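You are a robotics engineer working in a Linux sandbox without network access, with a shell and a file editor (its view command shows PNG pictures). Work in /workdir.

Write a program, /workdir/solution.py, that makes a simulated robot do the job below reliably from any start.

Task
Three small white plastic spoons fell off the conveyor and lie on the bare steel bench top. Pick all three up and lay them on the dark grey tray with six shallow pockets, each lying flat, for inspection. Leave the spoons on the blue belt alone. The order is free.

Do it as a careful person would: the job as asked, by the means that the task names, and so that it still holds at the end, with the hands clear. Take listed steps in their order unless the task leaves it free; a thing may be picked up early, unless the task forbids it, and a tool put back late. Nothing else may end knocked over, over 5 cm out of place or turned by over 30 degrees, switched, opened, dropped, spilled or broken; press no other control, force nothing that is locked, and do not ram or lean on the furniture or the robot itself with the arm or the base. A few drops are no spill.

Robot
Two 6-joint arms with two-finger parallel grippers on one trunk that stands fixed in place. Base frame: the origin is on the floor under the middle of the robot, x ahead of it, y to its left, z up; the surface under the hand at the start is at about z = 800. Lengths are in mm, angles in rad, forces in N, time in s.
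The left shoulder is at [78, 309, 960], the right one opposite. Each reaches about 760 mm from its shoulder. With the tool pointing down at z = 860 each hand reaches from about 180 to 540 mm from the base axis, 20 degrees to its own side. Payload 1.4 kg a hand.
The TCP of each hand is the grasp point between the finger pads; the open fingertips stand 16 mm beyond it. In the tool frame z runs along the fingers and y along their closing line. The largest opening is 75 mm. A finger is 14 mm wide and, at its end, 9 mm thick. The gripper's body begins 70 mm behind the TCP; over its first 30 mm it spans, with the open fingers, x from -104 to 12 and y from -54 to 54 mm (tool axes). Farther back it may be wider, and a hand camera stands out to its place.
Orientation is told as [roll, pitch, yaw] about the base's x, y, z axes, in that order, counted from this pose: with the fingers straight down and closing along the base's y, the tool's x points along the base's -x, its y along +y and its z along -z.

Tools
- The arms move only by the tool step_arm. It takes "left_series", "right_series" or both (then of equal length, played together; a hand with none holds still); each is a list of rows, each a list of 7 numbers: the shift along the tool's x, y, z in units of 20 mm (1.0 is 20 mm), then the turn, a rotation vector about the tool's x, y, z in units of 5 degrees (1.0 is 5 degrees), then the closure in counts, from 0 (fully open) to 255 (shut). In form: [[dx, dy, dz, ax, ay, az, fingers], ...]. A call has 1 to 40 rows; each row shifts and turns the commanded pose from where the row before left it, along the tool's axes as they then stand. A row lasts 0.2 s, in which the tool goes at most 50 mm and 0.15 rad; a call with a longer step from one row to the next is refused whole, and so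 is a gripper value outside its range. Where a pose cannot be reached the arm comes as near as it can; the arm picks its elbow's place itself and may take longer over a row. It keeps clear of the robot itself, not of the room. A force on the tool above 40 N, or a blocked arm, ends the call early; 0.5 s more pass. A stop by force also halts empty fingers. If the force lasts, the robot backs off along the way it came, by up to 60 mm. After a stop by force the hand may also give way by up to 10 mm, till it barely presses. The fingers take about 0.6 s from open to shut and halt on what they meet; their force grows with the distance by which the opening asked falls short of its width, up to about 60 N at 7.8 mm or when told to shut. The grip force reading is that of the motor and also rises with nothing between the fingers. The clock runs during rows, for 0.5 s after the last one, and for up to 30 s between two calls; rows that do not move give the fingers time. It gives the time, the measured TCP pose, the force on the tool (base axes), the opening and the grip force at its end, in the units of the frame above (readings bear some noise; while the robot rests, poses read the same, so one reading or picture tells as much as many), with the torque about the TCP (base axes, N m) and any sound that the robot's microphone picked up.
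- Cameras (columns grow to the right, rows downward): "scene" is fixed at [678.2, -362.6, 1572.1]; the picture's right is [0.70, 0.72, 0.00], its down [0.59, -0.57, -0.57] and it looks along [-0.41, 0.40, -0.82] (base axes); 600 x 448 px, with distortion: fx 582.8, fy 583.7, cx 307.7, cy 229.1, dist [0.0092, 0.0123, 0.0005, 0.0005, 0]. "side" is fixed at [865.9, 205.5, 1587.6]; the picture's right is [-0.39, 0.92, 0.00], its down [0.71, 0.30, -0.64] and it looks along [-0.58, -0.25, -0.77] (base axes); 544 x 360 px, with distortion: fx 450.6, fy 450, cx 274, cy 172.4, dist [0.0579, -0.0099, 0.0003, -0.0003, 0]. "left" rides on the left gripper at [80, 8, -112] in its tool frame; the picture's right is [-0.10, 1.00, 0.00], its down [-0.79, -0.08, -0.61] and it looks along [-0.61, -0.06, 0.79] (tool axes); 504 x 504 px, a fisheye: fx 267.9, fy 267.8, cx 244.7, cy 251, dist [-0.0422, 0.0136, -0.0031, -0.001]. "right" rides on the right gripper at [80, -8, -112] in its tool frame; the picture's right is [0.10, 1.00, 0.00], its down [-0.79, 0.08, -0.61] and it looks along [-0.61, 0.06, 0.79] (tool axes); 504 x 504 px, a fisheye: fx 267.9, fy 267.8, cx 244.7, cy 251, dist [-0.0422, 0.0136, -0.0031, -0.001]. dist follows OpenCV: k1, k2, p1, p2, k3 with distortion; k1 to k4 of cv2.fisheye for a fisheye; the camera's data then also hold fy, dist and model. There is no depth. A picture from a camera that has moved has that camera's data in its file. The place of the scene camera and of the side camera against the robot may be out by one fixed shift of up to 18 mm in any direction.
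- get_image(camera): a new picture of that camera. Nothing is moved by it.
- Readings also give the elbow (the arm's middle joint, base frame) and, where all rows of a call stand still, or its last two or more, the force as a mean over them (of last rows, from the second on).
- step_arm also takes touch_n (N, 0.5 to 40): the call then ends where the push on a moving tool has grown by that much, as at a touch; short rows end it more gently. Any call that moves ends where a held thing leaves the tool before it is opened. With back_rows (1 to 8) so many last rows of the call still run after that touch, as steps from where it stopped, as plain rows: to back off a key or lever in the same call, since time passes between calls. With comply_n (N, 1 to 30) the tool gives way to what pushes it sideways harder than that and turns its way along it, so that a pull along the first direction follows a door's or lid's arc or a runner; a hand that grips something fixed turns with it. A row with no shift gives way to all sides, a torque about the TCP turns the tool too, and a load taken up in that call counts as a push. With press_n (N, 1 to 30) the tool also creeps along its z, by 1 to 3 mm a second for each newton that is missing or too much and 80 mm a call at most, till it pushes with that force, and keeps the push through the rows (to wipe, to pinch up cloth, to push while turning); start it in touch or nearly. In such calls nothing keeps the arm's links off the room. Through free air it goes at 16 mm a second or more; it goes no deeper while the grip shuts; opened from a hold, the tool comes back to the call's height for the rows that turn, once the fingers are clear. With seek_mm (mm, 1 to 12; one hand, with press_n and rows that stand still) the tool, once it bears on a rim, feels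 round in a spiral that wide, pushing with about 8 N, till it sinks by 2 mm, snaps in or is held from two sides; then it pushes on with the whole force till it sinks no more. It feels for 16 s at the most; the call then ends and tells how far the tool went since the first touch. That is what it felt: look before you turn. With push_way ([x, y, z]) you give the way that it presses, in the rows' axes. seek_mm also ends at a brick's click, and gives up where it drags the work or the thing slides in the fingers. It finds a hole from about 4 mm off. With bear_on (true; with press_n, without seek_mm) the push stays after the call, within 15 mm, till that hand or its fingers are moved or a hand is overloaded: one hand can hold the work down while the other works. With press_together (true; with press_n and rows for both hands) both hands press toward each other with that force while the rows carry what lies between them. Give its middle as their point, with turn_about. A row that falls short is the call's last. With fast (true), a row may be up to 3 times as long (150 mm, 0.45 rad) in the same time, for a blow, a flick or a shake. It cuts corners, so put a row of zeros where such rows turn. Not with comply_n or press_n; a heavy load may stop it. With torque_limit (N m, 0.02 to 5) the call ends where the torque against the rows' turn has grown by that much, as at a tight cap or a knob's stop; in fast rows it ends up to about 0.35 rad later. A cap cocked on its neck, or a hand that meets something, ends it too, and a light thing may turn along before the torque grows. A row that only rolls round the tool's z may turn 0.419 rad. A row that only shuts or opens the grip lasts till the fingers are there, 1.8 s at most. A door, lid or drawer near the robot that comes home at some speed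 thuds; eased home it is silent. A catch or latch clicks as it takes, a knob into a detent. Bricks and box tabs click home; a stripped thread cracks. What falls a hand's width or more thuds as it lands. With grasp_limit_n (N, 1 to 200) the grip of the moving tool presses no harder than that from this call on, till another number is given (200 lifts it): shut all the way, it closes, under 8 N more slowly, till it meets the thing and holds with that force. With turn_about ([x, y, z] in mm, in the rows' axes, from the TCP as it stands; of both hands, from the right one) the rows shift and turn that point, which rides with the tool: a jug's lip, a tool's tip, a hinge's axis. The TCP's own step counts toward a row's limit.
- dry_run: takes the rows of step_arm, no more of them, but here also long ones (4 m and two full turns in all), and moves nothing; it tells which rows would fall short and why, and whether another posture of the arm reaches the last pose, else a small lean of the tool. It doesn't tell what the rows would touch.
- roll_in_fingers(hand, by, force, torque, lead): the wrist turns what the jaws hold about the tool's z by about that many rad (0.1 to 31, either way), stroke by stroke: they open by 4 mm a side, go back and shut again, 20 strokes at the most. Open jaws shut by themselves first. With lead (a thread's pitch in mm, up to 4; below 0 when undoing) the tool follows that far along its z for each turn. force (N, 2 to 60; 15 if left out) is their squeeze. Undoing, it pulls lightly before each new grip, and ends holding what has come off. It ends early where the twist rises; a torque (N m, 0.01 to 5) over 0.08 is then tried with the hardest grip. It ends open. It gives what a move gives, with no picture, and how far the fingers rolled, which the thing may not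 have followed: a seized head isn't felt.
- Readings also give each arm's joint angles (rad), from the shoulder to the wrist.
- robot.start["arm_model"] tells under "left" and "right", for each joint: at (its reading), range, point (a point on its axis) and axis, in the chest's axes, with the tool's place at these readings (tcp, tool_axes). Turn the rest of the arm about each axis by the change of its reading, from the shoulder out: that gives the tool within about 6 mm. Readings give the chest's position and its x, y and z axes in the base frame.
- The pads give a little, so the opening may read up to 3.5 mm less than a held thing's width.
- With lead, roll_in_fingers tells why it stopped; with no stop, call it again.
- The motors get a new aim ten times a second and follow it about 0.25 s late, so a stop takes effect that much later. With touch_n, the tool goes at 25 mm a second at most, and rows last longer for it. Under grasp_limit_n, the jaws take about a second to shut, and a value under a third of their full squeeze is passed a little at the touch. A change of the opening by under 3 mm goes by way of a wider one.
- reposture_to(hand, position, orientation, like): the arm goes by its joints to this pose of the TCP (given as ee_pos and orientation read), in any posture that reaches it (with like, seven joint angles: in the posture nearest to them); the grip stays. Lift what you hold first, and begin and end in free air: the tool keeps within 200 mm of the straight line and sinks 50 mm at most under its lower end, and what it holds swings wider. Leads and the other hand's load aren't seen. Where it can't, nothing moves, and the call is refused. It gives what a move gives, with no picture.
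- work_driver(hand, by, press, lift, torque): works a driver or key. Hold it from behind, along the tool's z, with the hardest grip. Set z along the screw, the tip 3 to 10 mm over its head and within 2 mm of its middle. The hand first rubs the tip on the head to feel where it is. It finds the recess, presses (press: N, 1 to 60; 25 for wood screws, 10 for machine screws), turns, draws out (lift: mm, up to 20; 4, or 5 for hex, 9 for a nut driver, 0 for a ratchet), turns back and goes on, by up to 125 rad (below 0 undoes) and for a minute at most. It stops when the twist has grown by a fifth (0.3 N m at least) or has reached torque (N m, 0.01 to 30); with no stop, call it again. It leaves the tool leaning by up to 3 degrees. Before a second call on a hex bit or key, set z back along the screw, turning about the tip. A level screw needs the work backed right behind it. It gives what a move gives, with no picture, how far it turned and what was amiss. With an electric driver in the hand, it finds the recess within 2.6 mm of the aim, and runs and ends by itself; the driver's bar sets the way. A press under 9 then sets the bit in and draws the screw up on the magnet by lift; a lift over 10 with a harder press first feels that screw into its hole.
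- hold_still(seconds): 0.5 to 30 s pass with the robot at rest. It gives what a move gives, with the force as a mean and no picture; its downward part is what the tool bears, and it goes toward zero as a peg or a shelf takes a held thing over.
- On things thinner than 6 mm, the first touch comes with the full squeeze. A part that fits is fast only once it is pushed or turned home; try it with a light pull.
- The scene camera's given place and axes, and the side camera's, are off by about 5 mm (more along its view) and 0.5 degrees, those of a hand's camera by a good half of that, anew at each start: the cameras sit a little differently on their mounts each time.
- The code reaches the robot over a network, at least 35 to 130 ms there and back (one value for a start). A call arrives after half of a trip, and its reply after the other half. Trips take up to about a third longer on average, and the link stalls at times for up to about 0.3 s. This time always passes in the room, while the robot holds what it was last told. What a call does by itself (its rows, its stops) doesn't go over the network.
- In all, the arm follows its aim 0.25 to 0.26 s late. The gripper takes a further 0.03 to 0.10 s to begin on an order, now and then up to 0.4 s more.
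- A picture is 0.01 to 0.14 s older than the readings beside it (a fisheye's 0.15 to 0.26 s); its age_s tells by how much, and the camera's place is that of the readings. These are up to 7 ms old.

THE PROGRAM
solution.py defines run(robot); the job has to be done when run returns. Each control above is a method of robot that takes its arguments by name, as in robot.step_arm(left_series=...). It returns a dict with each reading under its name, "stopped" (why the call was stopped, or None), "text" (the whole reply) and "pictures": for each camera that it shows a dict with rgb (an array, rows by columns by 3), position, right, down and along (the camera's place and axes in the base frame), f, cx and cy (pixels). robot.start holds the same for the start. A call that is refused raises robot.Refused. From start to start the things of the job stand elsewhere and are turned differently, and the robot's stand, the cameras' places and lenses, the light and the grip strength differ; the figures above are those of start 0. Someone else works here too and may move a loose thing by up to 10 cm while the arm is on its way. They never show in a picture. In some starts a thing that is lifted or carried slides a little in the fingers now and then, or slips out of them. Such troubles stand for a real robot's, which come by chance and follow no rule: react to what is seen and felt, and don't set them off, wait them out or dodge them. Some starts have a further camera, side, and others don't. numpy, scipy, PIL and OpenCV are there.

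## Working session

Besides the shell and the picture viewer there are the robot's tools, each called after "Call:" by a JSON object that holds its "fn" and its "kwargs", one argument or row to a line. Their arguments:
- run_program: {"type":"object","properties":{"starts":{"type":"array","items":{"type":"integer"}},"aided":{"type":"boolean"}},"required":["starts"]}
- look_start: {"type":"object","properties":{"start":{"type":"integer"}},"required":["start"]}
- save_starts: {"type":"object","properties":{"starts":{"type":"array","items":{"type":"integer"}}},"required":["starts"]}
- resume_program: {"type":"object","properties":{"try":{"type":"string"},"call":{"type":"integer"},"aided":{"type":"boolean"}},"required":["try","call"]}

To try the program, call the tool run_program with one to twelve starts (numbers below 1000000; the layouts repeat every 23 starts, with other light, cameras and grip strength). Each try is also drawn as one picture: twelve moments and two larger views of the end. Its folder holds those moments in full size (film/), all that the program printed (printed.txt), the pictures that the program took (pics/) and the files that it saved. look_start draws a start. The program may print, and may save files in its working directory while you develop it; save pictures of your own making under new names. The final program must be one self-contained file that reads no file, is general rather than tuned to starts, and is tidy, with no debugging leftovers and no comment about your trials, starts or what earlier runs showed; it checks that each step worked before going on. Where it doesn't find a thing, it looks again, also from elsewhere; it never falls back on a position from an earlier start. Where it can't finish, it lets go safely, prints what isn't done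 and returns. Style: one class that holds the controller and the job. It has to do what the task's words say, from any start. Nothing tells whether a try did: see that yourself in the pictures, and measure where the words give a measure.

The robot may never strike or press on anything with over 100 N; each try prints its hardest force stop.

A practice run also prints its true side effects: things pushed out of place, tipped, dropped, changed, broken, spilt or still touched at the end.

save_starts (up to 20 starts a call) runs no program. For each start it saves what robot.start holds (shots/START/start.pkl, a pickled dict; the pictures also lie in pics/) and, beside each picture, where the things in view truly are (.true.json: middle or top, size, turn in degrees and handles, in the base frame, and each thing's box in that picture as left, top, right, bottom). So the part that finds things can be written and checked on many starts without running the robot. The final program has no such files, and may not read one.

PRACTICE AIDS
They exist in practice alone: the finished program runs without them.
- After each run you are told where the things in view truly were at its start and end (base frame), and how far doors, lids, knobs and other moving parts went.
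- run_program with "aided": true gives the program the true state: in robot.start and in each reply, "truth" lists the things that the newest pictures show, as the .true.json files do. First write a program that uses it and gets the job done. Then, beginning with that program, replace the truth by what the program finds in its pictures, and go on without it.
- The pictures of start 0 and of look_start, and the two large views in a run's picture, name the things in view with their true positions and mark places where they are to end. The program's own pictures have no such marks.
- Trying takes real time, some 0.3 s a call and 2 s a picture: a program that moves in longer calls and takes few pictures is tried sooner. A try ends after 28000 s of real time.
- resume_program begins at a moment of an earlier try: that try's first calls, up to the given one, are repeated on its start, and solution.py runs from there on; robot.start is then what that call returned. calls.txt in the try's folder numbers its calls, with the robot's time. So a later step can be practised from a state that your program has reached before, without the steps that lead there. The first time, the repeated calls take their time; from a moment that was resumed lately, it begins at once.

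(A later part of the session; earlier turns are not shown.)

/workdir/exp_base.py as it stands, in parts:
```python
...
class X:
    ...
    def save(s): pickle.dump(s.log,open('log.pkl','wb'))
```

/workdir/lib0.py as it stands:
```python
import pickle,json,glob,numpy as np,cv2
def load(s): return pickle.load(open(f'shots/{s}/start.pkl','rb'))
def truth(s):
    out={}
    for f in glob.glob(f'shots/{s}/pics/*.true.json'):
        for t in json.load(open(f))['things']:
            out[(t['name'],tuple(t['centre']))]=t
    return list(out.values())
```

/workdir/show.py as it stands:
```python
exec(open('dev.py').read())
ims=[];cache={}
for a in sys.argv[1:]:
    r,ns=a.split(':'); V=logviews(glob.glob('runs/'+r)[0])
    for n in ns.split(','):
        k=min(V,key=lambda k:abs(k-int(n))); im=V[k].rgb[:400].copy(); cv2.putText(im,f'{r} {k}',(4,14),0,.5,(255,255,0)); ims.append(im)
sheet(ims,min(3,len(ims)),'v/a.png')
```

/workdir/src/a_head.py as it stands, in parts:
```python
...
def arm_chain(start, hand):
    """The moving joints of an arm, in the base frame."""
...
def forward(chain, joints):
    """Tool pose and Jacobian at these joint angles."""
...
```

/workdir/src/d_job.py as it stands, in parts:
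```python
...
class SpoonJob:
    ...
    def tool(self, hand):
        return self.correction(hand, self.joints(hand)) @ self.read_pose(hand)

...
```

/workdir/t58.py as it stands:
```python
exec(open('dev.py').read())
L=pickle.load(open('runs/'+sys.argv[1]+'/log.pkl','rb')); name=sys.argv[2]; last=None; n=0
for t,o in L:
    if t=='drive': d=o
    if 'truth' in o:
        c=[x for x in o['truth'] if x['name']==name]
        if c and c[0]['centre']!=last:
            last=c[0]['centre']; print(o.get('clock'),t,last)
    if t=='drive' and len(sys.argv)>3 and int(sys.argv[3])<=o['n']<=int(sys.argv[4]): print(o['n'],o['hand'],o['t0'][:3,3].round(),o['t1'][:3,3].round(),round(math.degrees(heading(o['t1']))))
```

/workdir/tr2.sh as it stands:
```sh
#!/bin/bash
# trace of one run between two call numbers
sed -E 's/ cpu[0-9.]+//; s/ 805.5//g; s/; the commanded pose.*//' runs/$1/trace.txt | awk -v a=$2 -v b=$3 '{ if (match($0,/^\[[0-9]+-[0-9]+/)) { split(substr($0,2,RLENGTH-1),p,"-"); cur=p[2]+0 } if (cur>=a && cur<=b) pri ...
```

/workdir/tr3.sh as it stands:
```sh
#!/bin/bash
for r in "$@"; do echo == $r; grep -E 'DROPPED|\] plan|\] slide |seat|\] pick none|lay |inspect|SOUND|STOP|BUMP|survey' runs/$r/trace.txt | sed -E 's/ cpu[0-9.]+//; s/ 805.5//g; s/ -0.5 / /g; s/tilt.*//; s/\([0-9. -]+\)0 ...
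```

```bash
cd /workdir; ./tr3.sh 035_start6 035_start7 | cut -c1-140
```

```text
== 035_start6
[0-38] survey [ 596. -124.] [[525.0, -434.0, 42.0], [502.0, 335.0, 42.0]] (380 163 -176)0.71/0 (419 -158 140)0.80/0 (495 -84 -94)0.77/0
[38-41]  laid  | (380 163 -176)0.71/0 (419 -158 140)0.80/0 (495 -84 -94)0.77/0
[41-41] plan right (495 -84 -94) turned 180 lean 7 cost 0.70
DROPPED at tray coords [ 18.86 -15.98]
[82-85]  laid [3 4](24 -28 100)ASKEW0.65 | (380 163 -176)0.71/0 (419 -158 140)0.80/0 
[85-103] slide left (330 27 815 -161) -> (346 44 817 -92)
[103-107]  laid [3](24 -33 -176)ASKEW0.85 | (380 163 -176)0.71/0 (419 -158 140)0.80/0 
[85-107] seat drag 3 nudges 1
[107-125] slide left (337 35 815 -90) -> (346 41 817 -92)
[125-130]  laid [3] | (380 163 -176)0.71/0 (419 -158 140)0.80/0 
[107-130] seat drag 4 nudges 2
[130-130] plan right (419 -158 140) turned 180 lean 0 cost 0.17
DROPPED at tray coords [ 29.24 -50.92]
[158-161]  laid [3] [3](30 -57 98)ASKEW0.55 | (380 163 -176)0.71/0 
[161-180] slide left (359 34 814 -176) -> (358 20 815 -92)
[180-185]  laid [0 3](10 -50 179)ASKEW0.56 | (380 163 -176)0.71/0 
[161-185] seat drag 9 nudges 1
[185-204] slide left (354 18 814 -90) -> (346 36 816 -92)
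[204-209]  laid [3](22 -45 173)ASKEW0.61 [3](35 -31 -179)ASKEW0.50 | (380 163 -176)0.71/0 
[185-209] seat drag 11 nudges 2
[209-232] slide left (348 32 814 -97) -> (347 8 815 -92)
[232-241]  laid [3](19 -44 177)ASKEW0.67 | (380 163 -176)0.71/0 
[209-241] seat drag 26 nudges 3
[241-241] seat drag 26 nudges 4
[241-241] seat drag 26 nudges 5
[241-241] seat drag 26 nudges 6
[241-241] plan left (380 163 -176) turned 180 lean 0 cost 0.07
DROPPED at tray coords [-47.72 -21.41]
[273-277]  laid [0](-48 -34 -175)ASKEW0.75 [3](19 -44 177)ASKEW0.65 | 
[277-299] slide right (332 -52 815 -85) -> (343 -45 817 -93)
[299-310]  laid [0] [3](20 -44 177)ASKEW0.73 | 
[277-310] seat drag 30 nudges 1
[310-310] seat drag 30 nudges 2
[310-310] seat drag 30 nudges 3
[310-310] seat drag 30 nudges 4
[310-310] seat drag 30 nudges 5
[310-310] seat drag 30 nudges 6
[324-362] survey [ 596. -120.] [[521.0, -422.0, 42.0], [505.0, 337.0, 42.0]] 
[362-365]  laid [0] [3](20 -44 176)ASKEW0.77 [3](37 -31 -178)ASKEW0.46 | 
== 035_start7
[0-40] survey [ 604. -164.] [[539.0, -465.0, 42.0], [454.0, 301.0, 42.0]] (392 203 -4)0.83/0 (290 -70 -65)0.73/0 (490 -234 -108)0.76/0
[40-44]  laid  | (392 203 -4)0.83/0 (290 -70 -65)0.73/0 (490 -234 -108)0.76/0
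[44-44] plan left (392 203 -4) turned -0 lean 7 cost 0.56
DROPPED at tray coords [ 29.66 -50.39]
[75-78]  laid [3] | (289 -75 -65)0.77/0 (490 -234 -108)0.76/0
[78-78] plan right (289 -75 -65) turned 180 lean 0 cost 0.25
DROPPED at tray coords [12.71 60.  ]
[106-109]  laid [3] [5](23 52 65)ASKEW0.71 | (491 -237 -108)0.76/0 
[109-123] slide right (390 -105 814 -136) -> (376 -90 816 168)
[123-128]  laid [3] [2 5](24 53 2)ASKEW0.69 | (491 -237 -108)0.76/0 
[109-128] seat drag 25 nudges 1
[128-128] seat drag 25 nudges 2
[128-128] seat drag 25 nudges 3
[128-128] seat drag 25 nudges 4
[128-128] seat drag 25 nudges 5
[128-128] seat drag 25 nudges 6
[128-128] plan right (491 -237 -108) turned 180 lean 0 cost 0.43
DROPPED at tray coords [-4.34 56.08]
[156-159]  laid [3] [2](-14 53 81)ASKEW0.74 [2 5](25 54 3)ASKEW0.70 | 
[159-159] seat drag 25 nudges 1
[159-159] seat drag 25 nudges 2
[159-159] seat drag 25 nudges 3
[159-159] seat drag 25 nudges 4
[159-159] seat drag 25 nudges 5
[159-159] seat drag 25 nudges 6
```

```bash
cd /workdir; ./tr2.sh 035_start11 140 171 | grep -v bumped; python t58.py 035_start11 'sample tray' 143 166; echo; echo real tries: $(ls -d runs/0{15,16,17,18,19,20,21,22,24,25}_* 2>/dev/null | wc -l); for r in runs/0{15,16,17,18,19,20,21,22,24,25}_*; do [ -f $r/trace.txt ] && ! grep -q DROPPED $r/trace.txt && echo $r $(grep -c 'held thing left' $r/trace.txt) $(grep -c ASKEW $r/trace.txt) $(grep -c '\] slide ' $r/trace.txt) $(grep -c STUB $r/trace.txt); done | awk '{n++; s+=$2; t+=($2>0); a+=($3>0); b+=($4>0); c+=($5>0)} END {print n" tries, slips "s" in "t", askew in "a", slides in "b", stub in "c}'; python show.py 035_start11:153,158,163 035_start17:196,203,337
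```

```text
[141-143 t229] set_fingers right 0 -> 24.9 f 13.7 at (316.2 -158.8 817.0 21)
[124-143 t229] pick [ 1.2  0.  10.5]
[145-146 t234] set_fingers right 40.0 -> 39.8 f 0.0 at (448.8 -17.0 835.8 -25)
DROPPED at tray coords [-35.25 -46.07]
[146-147 t235] go FAILED right (448.8 -17.0 871.0 -25) [-28.7 -18.9  -8.4] [-4.5  7.2 -0. ] deg
[147-148 t236] set_fingers right 40.0 -> 39.8 f 0.0 at (480.1 3.5 881.4 -25)
[148-149 t237] go FAILED right (480.1 3.5 896.0 -25) [-15.1  -9.2  19.1] [-1.9  3.1 -0. ] deg
   STOP 150 stopped in row 1 (right hand): the force on the tool passed its limit at 40 N (the readings are from after the stop)
[149-150 t238] go FAILED right (428.1 -32.0 965.0 36) [-71.5 -46.7 104. ] [ -8.6 -15.1  58.8] deg
   STOP 155 stopped in row 1 (right hand): the force on the tool passed its limit at 40 N (the readings are from after the stop)
[154-155 t249] go FAILED right (408.2 8.4 929.3 42) [-88.1  -3.9  59.1] [-9.2 -5.6 65.5] deg
[158-158 t251] measure_tray right q0.99 n226 d159 (404.7 0.9 814.8 117) tilt [-0.3 -0.4]
   STOP 160 stopped in row 3 (right hand): the force on the tool passed its limit at 40 N (the readings are from after the stop)
[159-160 t253] go FAILED right (417.6 12.1 929.3 41) [-73.8  -0.6  40.7] [-9.8 -4.2 57.8] deg
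[163-163 t255] measure_tray right q0.99 n231 d169 (402.5 0.9 813.6 117) tilt [-0.3 -0.4]
[171-171 t264] measure_tray right q0.99 n263 d228 (396.3 -1.3 810.9 117) tilt [-0.1  0. ]
[153-171 t264] inspect_tray True laid [2] [0] | (407.6 222.9 -16)0.75/0
[171-171 t264] plan left (407.6 222.9 -16) turned -0 lean 0 cost 0.16
0.0 start [398.0, 6.0, 805.0]
161.6 step_arm [398.0, 4.0, 805.0]
162.9 step_arm [399.0, 3.0, 805.0]
164.1 step_arm [403.0, 0.0, 805.0]
144 right [ 316. -159.  817.] [ 316. -158.  848.] 21
145 right [ 316. -158.  848.] [454. -14. 844.] -25
147 right [449. -17. 836.] [478.   2. 879.] -25
149 right [480.   4. 881.] [495.  13. 877.] -24
150 right [495.  13. 877.] [500.  15. 861.] -24
154 right [495.  12. 869.] [497.  13. 890.] -24
155 right [497.  13. 890.] [496.  12. 870.] -24
159 right [494.  11. 869.] [492.   9. 895.] -24
160 right [492.   9. 895.] [491.  13. 889.] -17
164 right [488.  11. 883.] [494.  15. 895.] -17
165 right [494.  15. 895.] [415.  -3. 921.] 7
166 right [415.  -3. 921.] [425.   8. 936.] 7
367.3 step_arm [418.0, -25.0, 805.0]
480.6 step_arm [419.0, -25.0, 805.0]

real tries: 46
31 tries, slips 25 in 14, askew in 2, slides in 5, stub in 5
```

View /workdir/v/a.png

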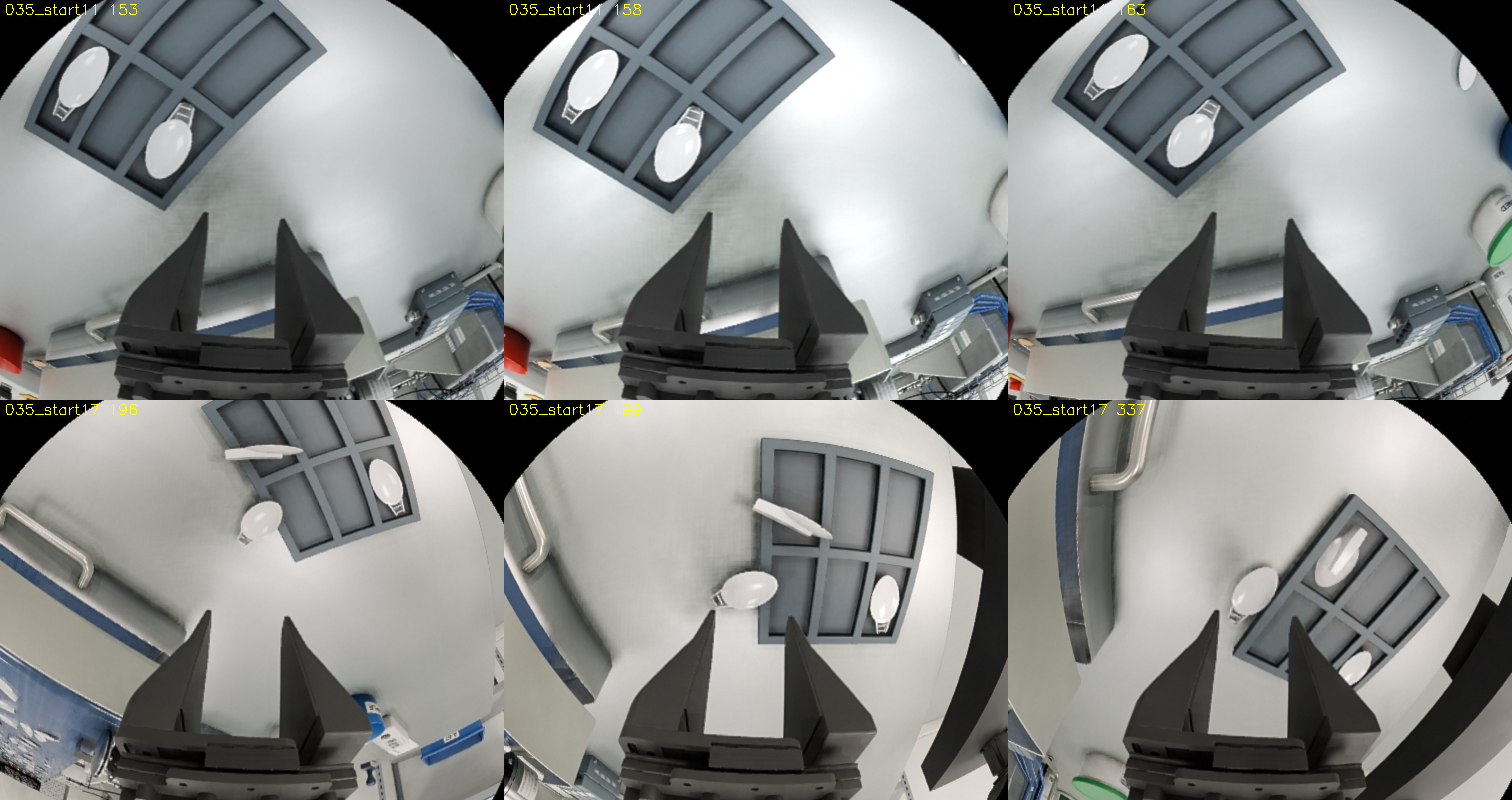

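```bash
cd /workdir; cat > t63.py <<'E'
exec(open('dev.py').read()); np.set_printoptions(precision=3,suppress=True,linewidth=200)
L=pickle.load(open('runs/035_start11/log.pkl','rb')); n=0; ch=arm_chain(L[0][1],'right'); print(ch.limits.T)
for t,o in L[1:]:
    if t in('view',): continue
    if t=='drive':
        if 143<=o['n']<=166: print('    change',o['change'],'got',o['got'])
        continue
    n+=1
    if 143<=n<=166 and t=='step_arm': print(n,o['clock'],o['right_ee_pos'],o['right_orientation'],np.array(o['right_joint angles'])[ch.used],o['right_ft_force'],o['right_ft_torque'],'L',o['left_ee_pos'])
E
python t63.py; ls runs/035_start11/film; sed -n 145,151p runs/035_start11/calls.txt | cut -c1-250
```

```text
[[-2.583 -1.536  0.035 -1.536  0.035 -2.059]
 [ 3.019  2.059  3.054  1.536  3.107  2.059]]
143 229.3 [324.8, -145.8, 817.0] [0.016, -0.108, 0.354] [0.506 0.375 2.047 0.609 1.571 0.152] [-0.9, -0.4, 3.6] [-0.1, 0.0, -0.01] L [255.2, 333.0, 989.3]
144 230.5 [324.7, -144.9, 848.1] [0.019, -0.12, 0.356] [0.508 0.304 2.004 0.712 1.569 0.15 ] [2.5, 1.0, -2.0] [-0.01, -0.04, 0.0] L [255.1, 333.0, 989.3]
    change [-0.    -0.068 -0.061  0.13   0.    -0.001] got [ 0.002 -0.071 -0.043  0.103 -0.002 -0.002]
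145 232.7 [461.5, 1.5, 845.3] [0.061, -0.033, -0.449] [0.567 1.094 0.695 1.281 1.567 1.016] [-11.2, -7.3, -0.7] [0.0, -0.07, 0.07] L [255.1, 333.0, 989.3]
    change [ 0.064  0.792 -1.305  0.571  0.001  0.865] got [ 0.059  0.79  -1.309  0.569 -0.002  0.866]
146 234.0 [455.8, -2.0, 836.3] [0.035, -0.017, -0.449] [0.569 1.105 0.714 1.286 1.567 1.016] [-3.6, -2.2, -1.2] [0.0, 0.0, 0.05] L [255.1, 333.0, 989.3]
147 235.2 [484.2, 17.2, 882.3] [0.162, -0.094, -0.456] [0.571 1.133 0.478 1.344 1.567 1.019] [-12.0, -8.4, -4.1] [0.46, -0.78, 0.03] L [255.1, 333.0, 989.3]
    change [-0.001  0.022 -0.185  0.161 -0.     0.001] got [ 0.002  0.028 -0.236  0.058  0.     0.003]
148 236.4 [486.7, 18.8, 884.5] [0.173, -0.101, -0.457] [0.571 1.131 0.473 1.337 1.567 1.019] [-11.1, -7.3, -4.4] [0.51, -0.83, 0.03] L [255.0, 333.0, 989.3]
149 237.2 [501.6, 28.1, 881.0] [0.227, -0.134, -0.463] [0.569 1.168 0.422 1.29  1.567 1.018] [-25.3, -16.6, -10.8] [0.98, -1.5, 0.01] L [255.0, 333.0, 989.3]
    change [-0.001  0.071 -0.202  0.128 -0.    -0.   ] got [-0.002  0.037 -0.051 -0.047  0.    -0.001]
150 237.9 [506.1, 30.2, 865.2] [0.228, -0.138, -0.464] [0.569 1.178 0.464 1.23  1.569 1.018] [11.3, 7.6, -0.8] [0.07, -0.11, -0.02] L [255.2, 333.1, 989.2]
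    change [ 0.078 -0.602  0.725 -0.274  0.005 -0.987] got [ 0.     0.01   0.042 -0.06   0.002  0.   ]
154 247.8 [503.5, 28.3, 894.5] [0.246, -0.145, -0.468] [0.569 1.147 0.412 1.297 1.566 1.018] [-25.0, -15.4, -7.7] [0.25, -0.49, -0.01] L [255.2, 333.1, 989.2]
    change [ 0.     0.084 -0.274  0.187 -0.001  0.   ] got [ 0.    -0.022 -0.038  0.03  -0.003 -0.001]
155 248.6 [502.8, 27.6, 874.2] [0.222, -0.131, -0.464] [0.567 1.175 0.435 1.276 1.567 1.018] [7.4, 4.0, -0.4] [-0.02, -0.05, 0.03] L [255.2, 333.1, 989.2]
    change [ 0.173 -0.312  0.411 -0.052  0.005 -0.987] got [-0.002  0.028  0.023 -0.021  0.001  0.   ]
159 252.1 [499.0, 23.9, 899.3] [0.234, -0.138, -0.468] [0.565 1.124 0.436 1.312 1.567 1.018] [-8.0, -4.4, -3.5] [0.06, -0.17, -0.02] L [255.1, 333.1, 989.2]
    change [ 0.     0.068 -0.243  0.17  -0.     0.   ] got [-0.002 -0.052  0.001  0.024  0.     0.   ]
160 253.3 [497.8, 27.7, 893.3] [0.232, -0.171, -0.344] [0.578 1.127 0.45  1.276 1.564 0.902] [9.9, 6.3, 1.2] [-0.08, -0.03, 0.01] L [255.1, 333.1, 989.2]
    change [ 0.169 -0.223  0.267 -0.013  0.003 -0.987] got [ 0.013  0.003  0.014 -0.036 -0.003 -0.116]
164 256.8 [501.0, 29.1, 900.4] [0.248, -0.182, -0.347] [0.576 1.138 0.407 1.292 1.562 0.902] [-30.9, -20.7, -12.7] [0.31, -0.51, 0.02] L [255.1, 333.1, 989.2]
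    change [-0.001  0.068 -0.191  0.119  0.     0.002] got [-0.002  0.002 -0.047  0.004 -0.002  0.   ]
165 258.9 [419.5, 11.3, 922.5] [0.018, -0.183, 0.101] [0.693 0.878 0.78  1.321 1.658 0.583] [10.9, 8.8, 3.0] [0.0, 0.07, -0.04] L [255.1, 333.1, 989.2]
    change [ 0.122 -0.282  0.375 -0.001  0.1   -0.314] got [ 0.117 -0.26   0.373  0.029  0.096 -0.319]
166 259.8 [429.3, 23.0, 939.3] [0.068, -0.258, 0.091] [0.7   0.848 0.771 1.271 1.66  0.588] [3.2, 1.4, 3.2] [0.05, 0.04, 0.04] L [255.1, 333.1, 989.2]
    change [ 0.005 -0.022  0.002 -0.03   0.004  0.005] got [ 0.007 -0.03  -0.009 -0.05   0.002  0.005]
00_0s.png
01_27s.png
02_78s.png
03_101s.png
04_136s.png
05_177s.png
06_221s.png
07_276s.png
08_345s.png
09_408s.png
10_506s.png
11_610s.png
145 232.7 s step_arm
146 234.0 s step_arm
147 235.2 s step_arm
148 236.4 s step_arm
149 237.2 s step_arm
150 237.9 s step_arm
151 239.0 s hold_still
```

```bash
cd /workdir; cat > t64.py <<'E'
exec(open('dev.py').read()); np.set_printoptions(precision=2,suppress=True,linewidth=200)
L=pickle.load(open('runs/035_start11/log.pkl','rb')); n=0; ch=arm_chain(L[0][1],'right'); print(ch.points, ch.tool[:3,3])
for t,o in L[1:]:
    if t in('view','drive'): continue
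    n+=1
    if 143<=n<=166 and t=='step_arm':
        q=np.array(o['right_joint angles'])[ch.used]; T,J=forward(ch,q)
        print(n,q,J.T@np.r_[np.array(o['right_ft_force'])/1000,o['right_ft_torque']],o['right_elbow'])
# all logged rests: wrist pitch and elbow against force
R=[]
for r in sorted(glob.glob('runs/02[2-5]*/log.pkl')+glob.glob('runs/03[3-5]*/log.pkl')):
    try: L=pickle.load(open(r,'rb'))
    except Exception: continue
    for t,o in L[1:]:
        if t=='drive':
            q=o['q']+o['change']; R.append((*q,*(o['got']-o['change']),o['done'],float(r.split('/')[1][:3]),float(r.split('start')[1].split('/')[0]),o['n']))
R=np.array(R); np.save('drv.npy',R)
for lo in np.arange(1.0,1.6,.05):
    m=(R[:,3]>=lo)&(R[:,3]<lo+.05); 
    if m.any(): print('%.2f'%lo,m.sum(),'pitch miss',np.percentile(R[m,9],[0,5,50,95,100]),'elbow',np.percentile(R[m,2],[0,50]))
print(R[(R[:,3]>1.28)][:,[1,2,3,5,9,12,13,14,15]])
E
python t64.py | head -120
```

```text
[[  60.04 -299.81  919.1 ]
 [  78.14 -291.32  960.  ]
 [ 102.54 -279.82 1222.6 ]
 [ 329.67 -172.77 1247.1 ]
 [ 365.97 -155.67 1173.5 ]
 [ 330.47 -172.17 1137.8 ]] [ 287.17 -170.66 1006.6 ]
143 [0.51 0.38 2.05 0.61 1.57 0.15] [ 0.02 -0.84 -0.25  0.35  0.05  0.  ] [161.8, -245.0, 1206.2]
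144 [0.51 0.3  2.   0.71 1.57 0.15] [-0.12  0.24 -0.59 -0.71  0.1  -0.  ] [146.3, -252.8, 1210.6]
145 [0.57 1.09 0.69 1.28 1.57 1.02] [ 0.51  1.81  3.26  3.16  0.05 -0.58] [276.3, -164.1, 1081.2]
146 [0.57 1.1  0.71 1.29 1.57 1.02] [ 0.25  1.09  1.31  1.    0.02 -0.21] [277.7, -163.3, 1078.9]
147 [0.57 1.13 0.48 1.34 1.57 1.02] [ 0.28  2.32  2.98  2.7   0.18 -0.62] [277.1, -160.2, 1071.0]
148 [0.57 1.13 0.47 1.34 1.57 1.02] [ 0.46  2.28  2.72  2.32  0.1  -0.56] [277.1, -160.2, 1071.0]
149 [0.57 1.17 0.42 1.29 1.57 1.02] [ 0.97  6.31  6.82  5.84  0.14 -1.22] [281.7, -158.4, 1065.0]
150 [0.57 1.18 0.46 1.23 1.57 1.02] [-0.36 -0.99 -2.56 -3.33  0.12  0.51] [282.3, -159.6, 1062.7]
154 [0.57 1.15 0.41 1.3  1.57 1.02] [ 1.38  5.46  6.79  6.76 -0.06 -1.13] [276.5, -160.9, 1069.1]
155 [0.57 1.18 0.43 1.28 1.57 1.02] [-0.62 -0.54 -1.49 -2.01  0.23  0.25] [281.0, -156.3, 1061.5]
159 [0.56 1.12 0.44 1.31 1.57 1.02] [ 0.63  2.21  2.42  2.14 -0.01 -0.34] [277.7, -159.8, 1073.0]
160 [0.58 1.13 0.45 1.28 1.56 0.9 ] [-0.48 -1.39 -2.43 -2.82  0.18  0.36] [278.7, -159.2, 1075.4]
164 [0.58 1.14 0.41 1.29 1.56 0.9 ] [ 1.06  8.36  9.43  8.8   0.13 -1.4 ] [279.0, -161.8, 1071.3]
165 [0.69 0.88 0.78 1.32 1.66 0.58] [-0.27 -1.84 -3.59 -3.38 -0.01  0.38] [233.8, -157.2, 1128.1]
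166 [0.7  0.85 0.77 1.27 1.66 0.59] [-0.48 -1.58 -1.53 -0.9   0.07  0.03] [228.7, -162.2, 1135.4]
1.00 421 pitch miss [-0.09 -0.01  0.    0.01  0.21] elbow [0.71 1.31]
1.05 435 pitch miss [-0.08 -0.01  0.    0.02  0.48] elbow [0.46 1.18]
1.10 333 pitch miss [-0.1  -0.02  0.    0.01  0.05] elbow [0.63 1.15]
1.15 337 pitch miss [-0.48 -0.02 -0.    0.01  0.04] elbow [0.54 1.1 ]
1.20 380 pitch miss [-0.23 -0.02 -0.    0.01  0.05] elbow [0.47 1.18]
1.25 261 pitch miss [-0.05 -0.02  0.    0.01  0.03] elbow [0.57 1.  ]
1.30 200 pitch miss [-0.08 -0.02 -0.    0.01  0.06] elbow [0.62 1.08]
1.35 247 pitch miss [-0.26 -0.02 -0.    0.01  0.02] elbow [0.32 1.9 ]
1.40 118 pitch miss [-0.11 -0.02 -0.    0.01  0.03] elbow [0.26 1.06]
1.45 6 pitch miss [-0.17 -0.17 -0.08 -0.   -0.  ] elbow [0.18 0.44]
1.50 2 pitch miss [-0.03 -0.03 -0.02 -0.01 -0.  ] elbow [0.3  0.46]
1.55 6 pitch miss [-0.04 -0.04 -0.04 -0.01 -0.01] elbow [0.43 0.43]
[[ -0.14   1.91   1.37 ...  22.    46.     1.  ]
 [  0.69   1.     1.33 ...  22.    46.     5.  ]
 [ -0.14   1.94   1.4  ...  22.    46.    21.  ]
 ...
 [  0.29   1.56   1.3  ...  35.     8.   169.  ]
 [ -0.11   1.89   1.37 ...  35.     8.   223.  ]
 [ -0.15   1.91   1.33 ...  35.     8.   278.  ]]
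```

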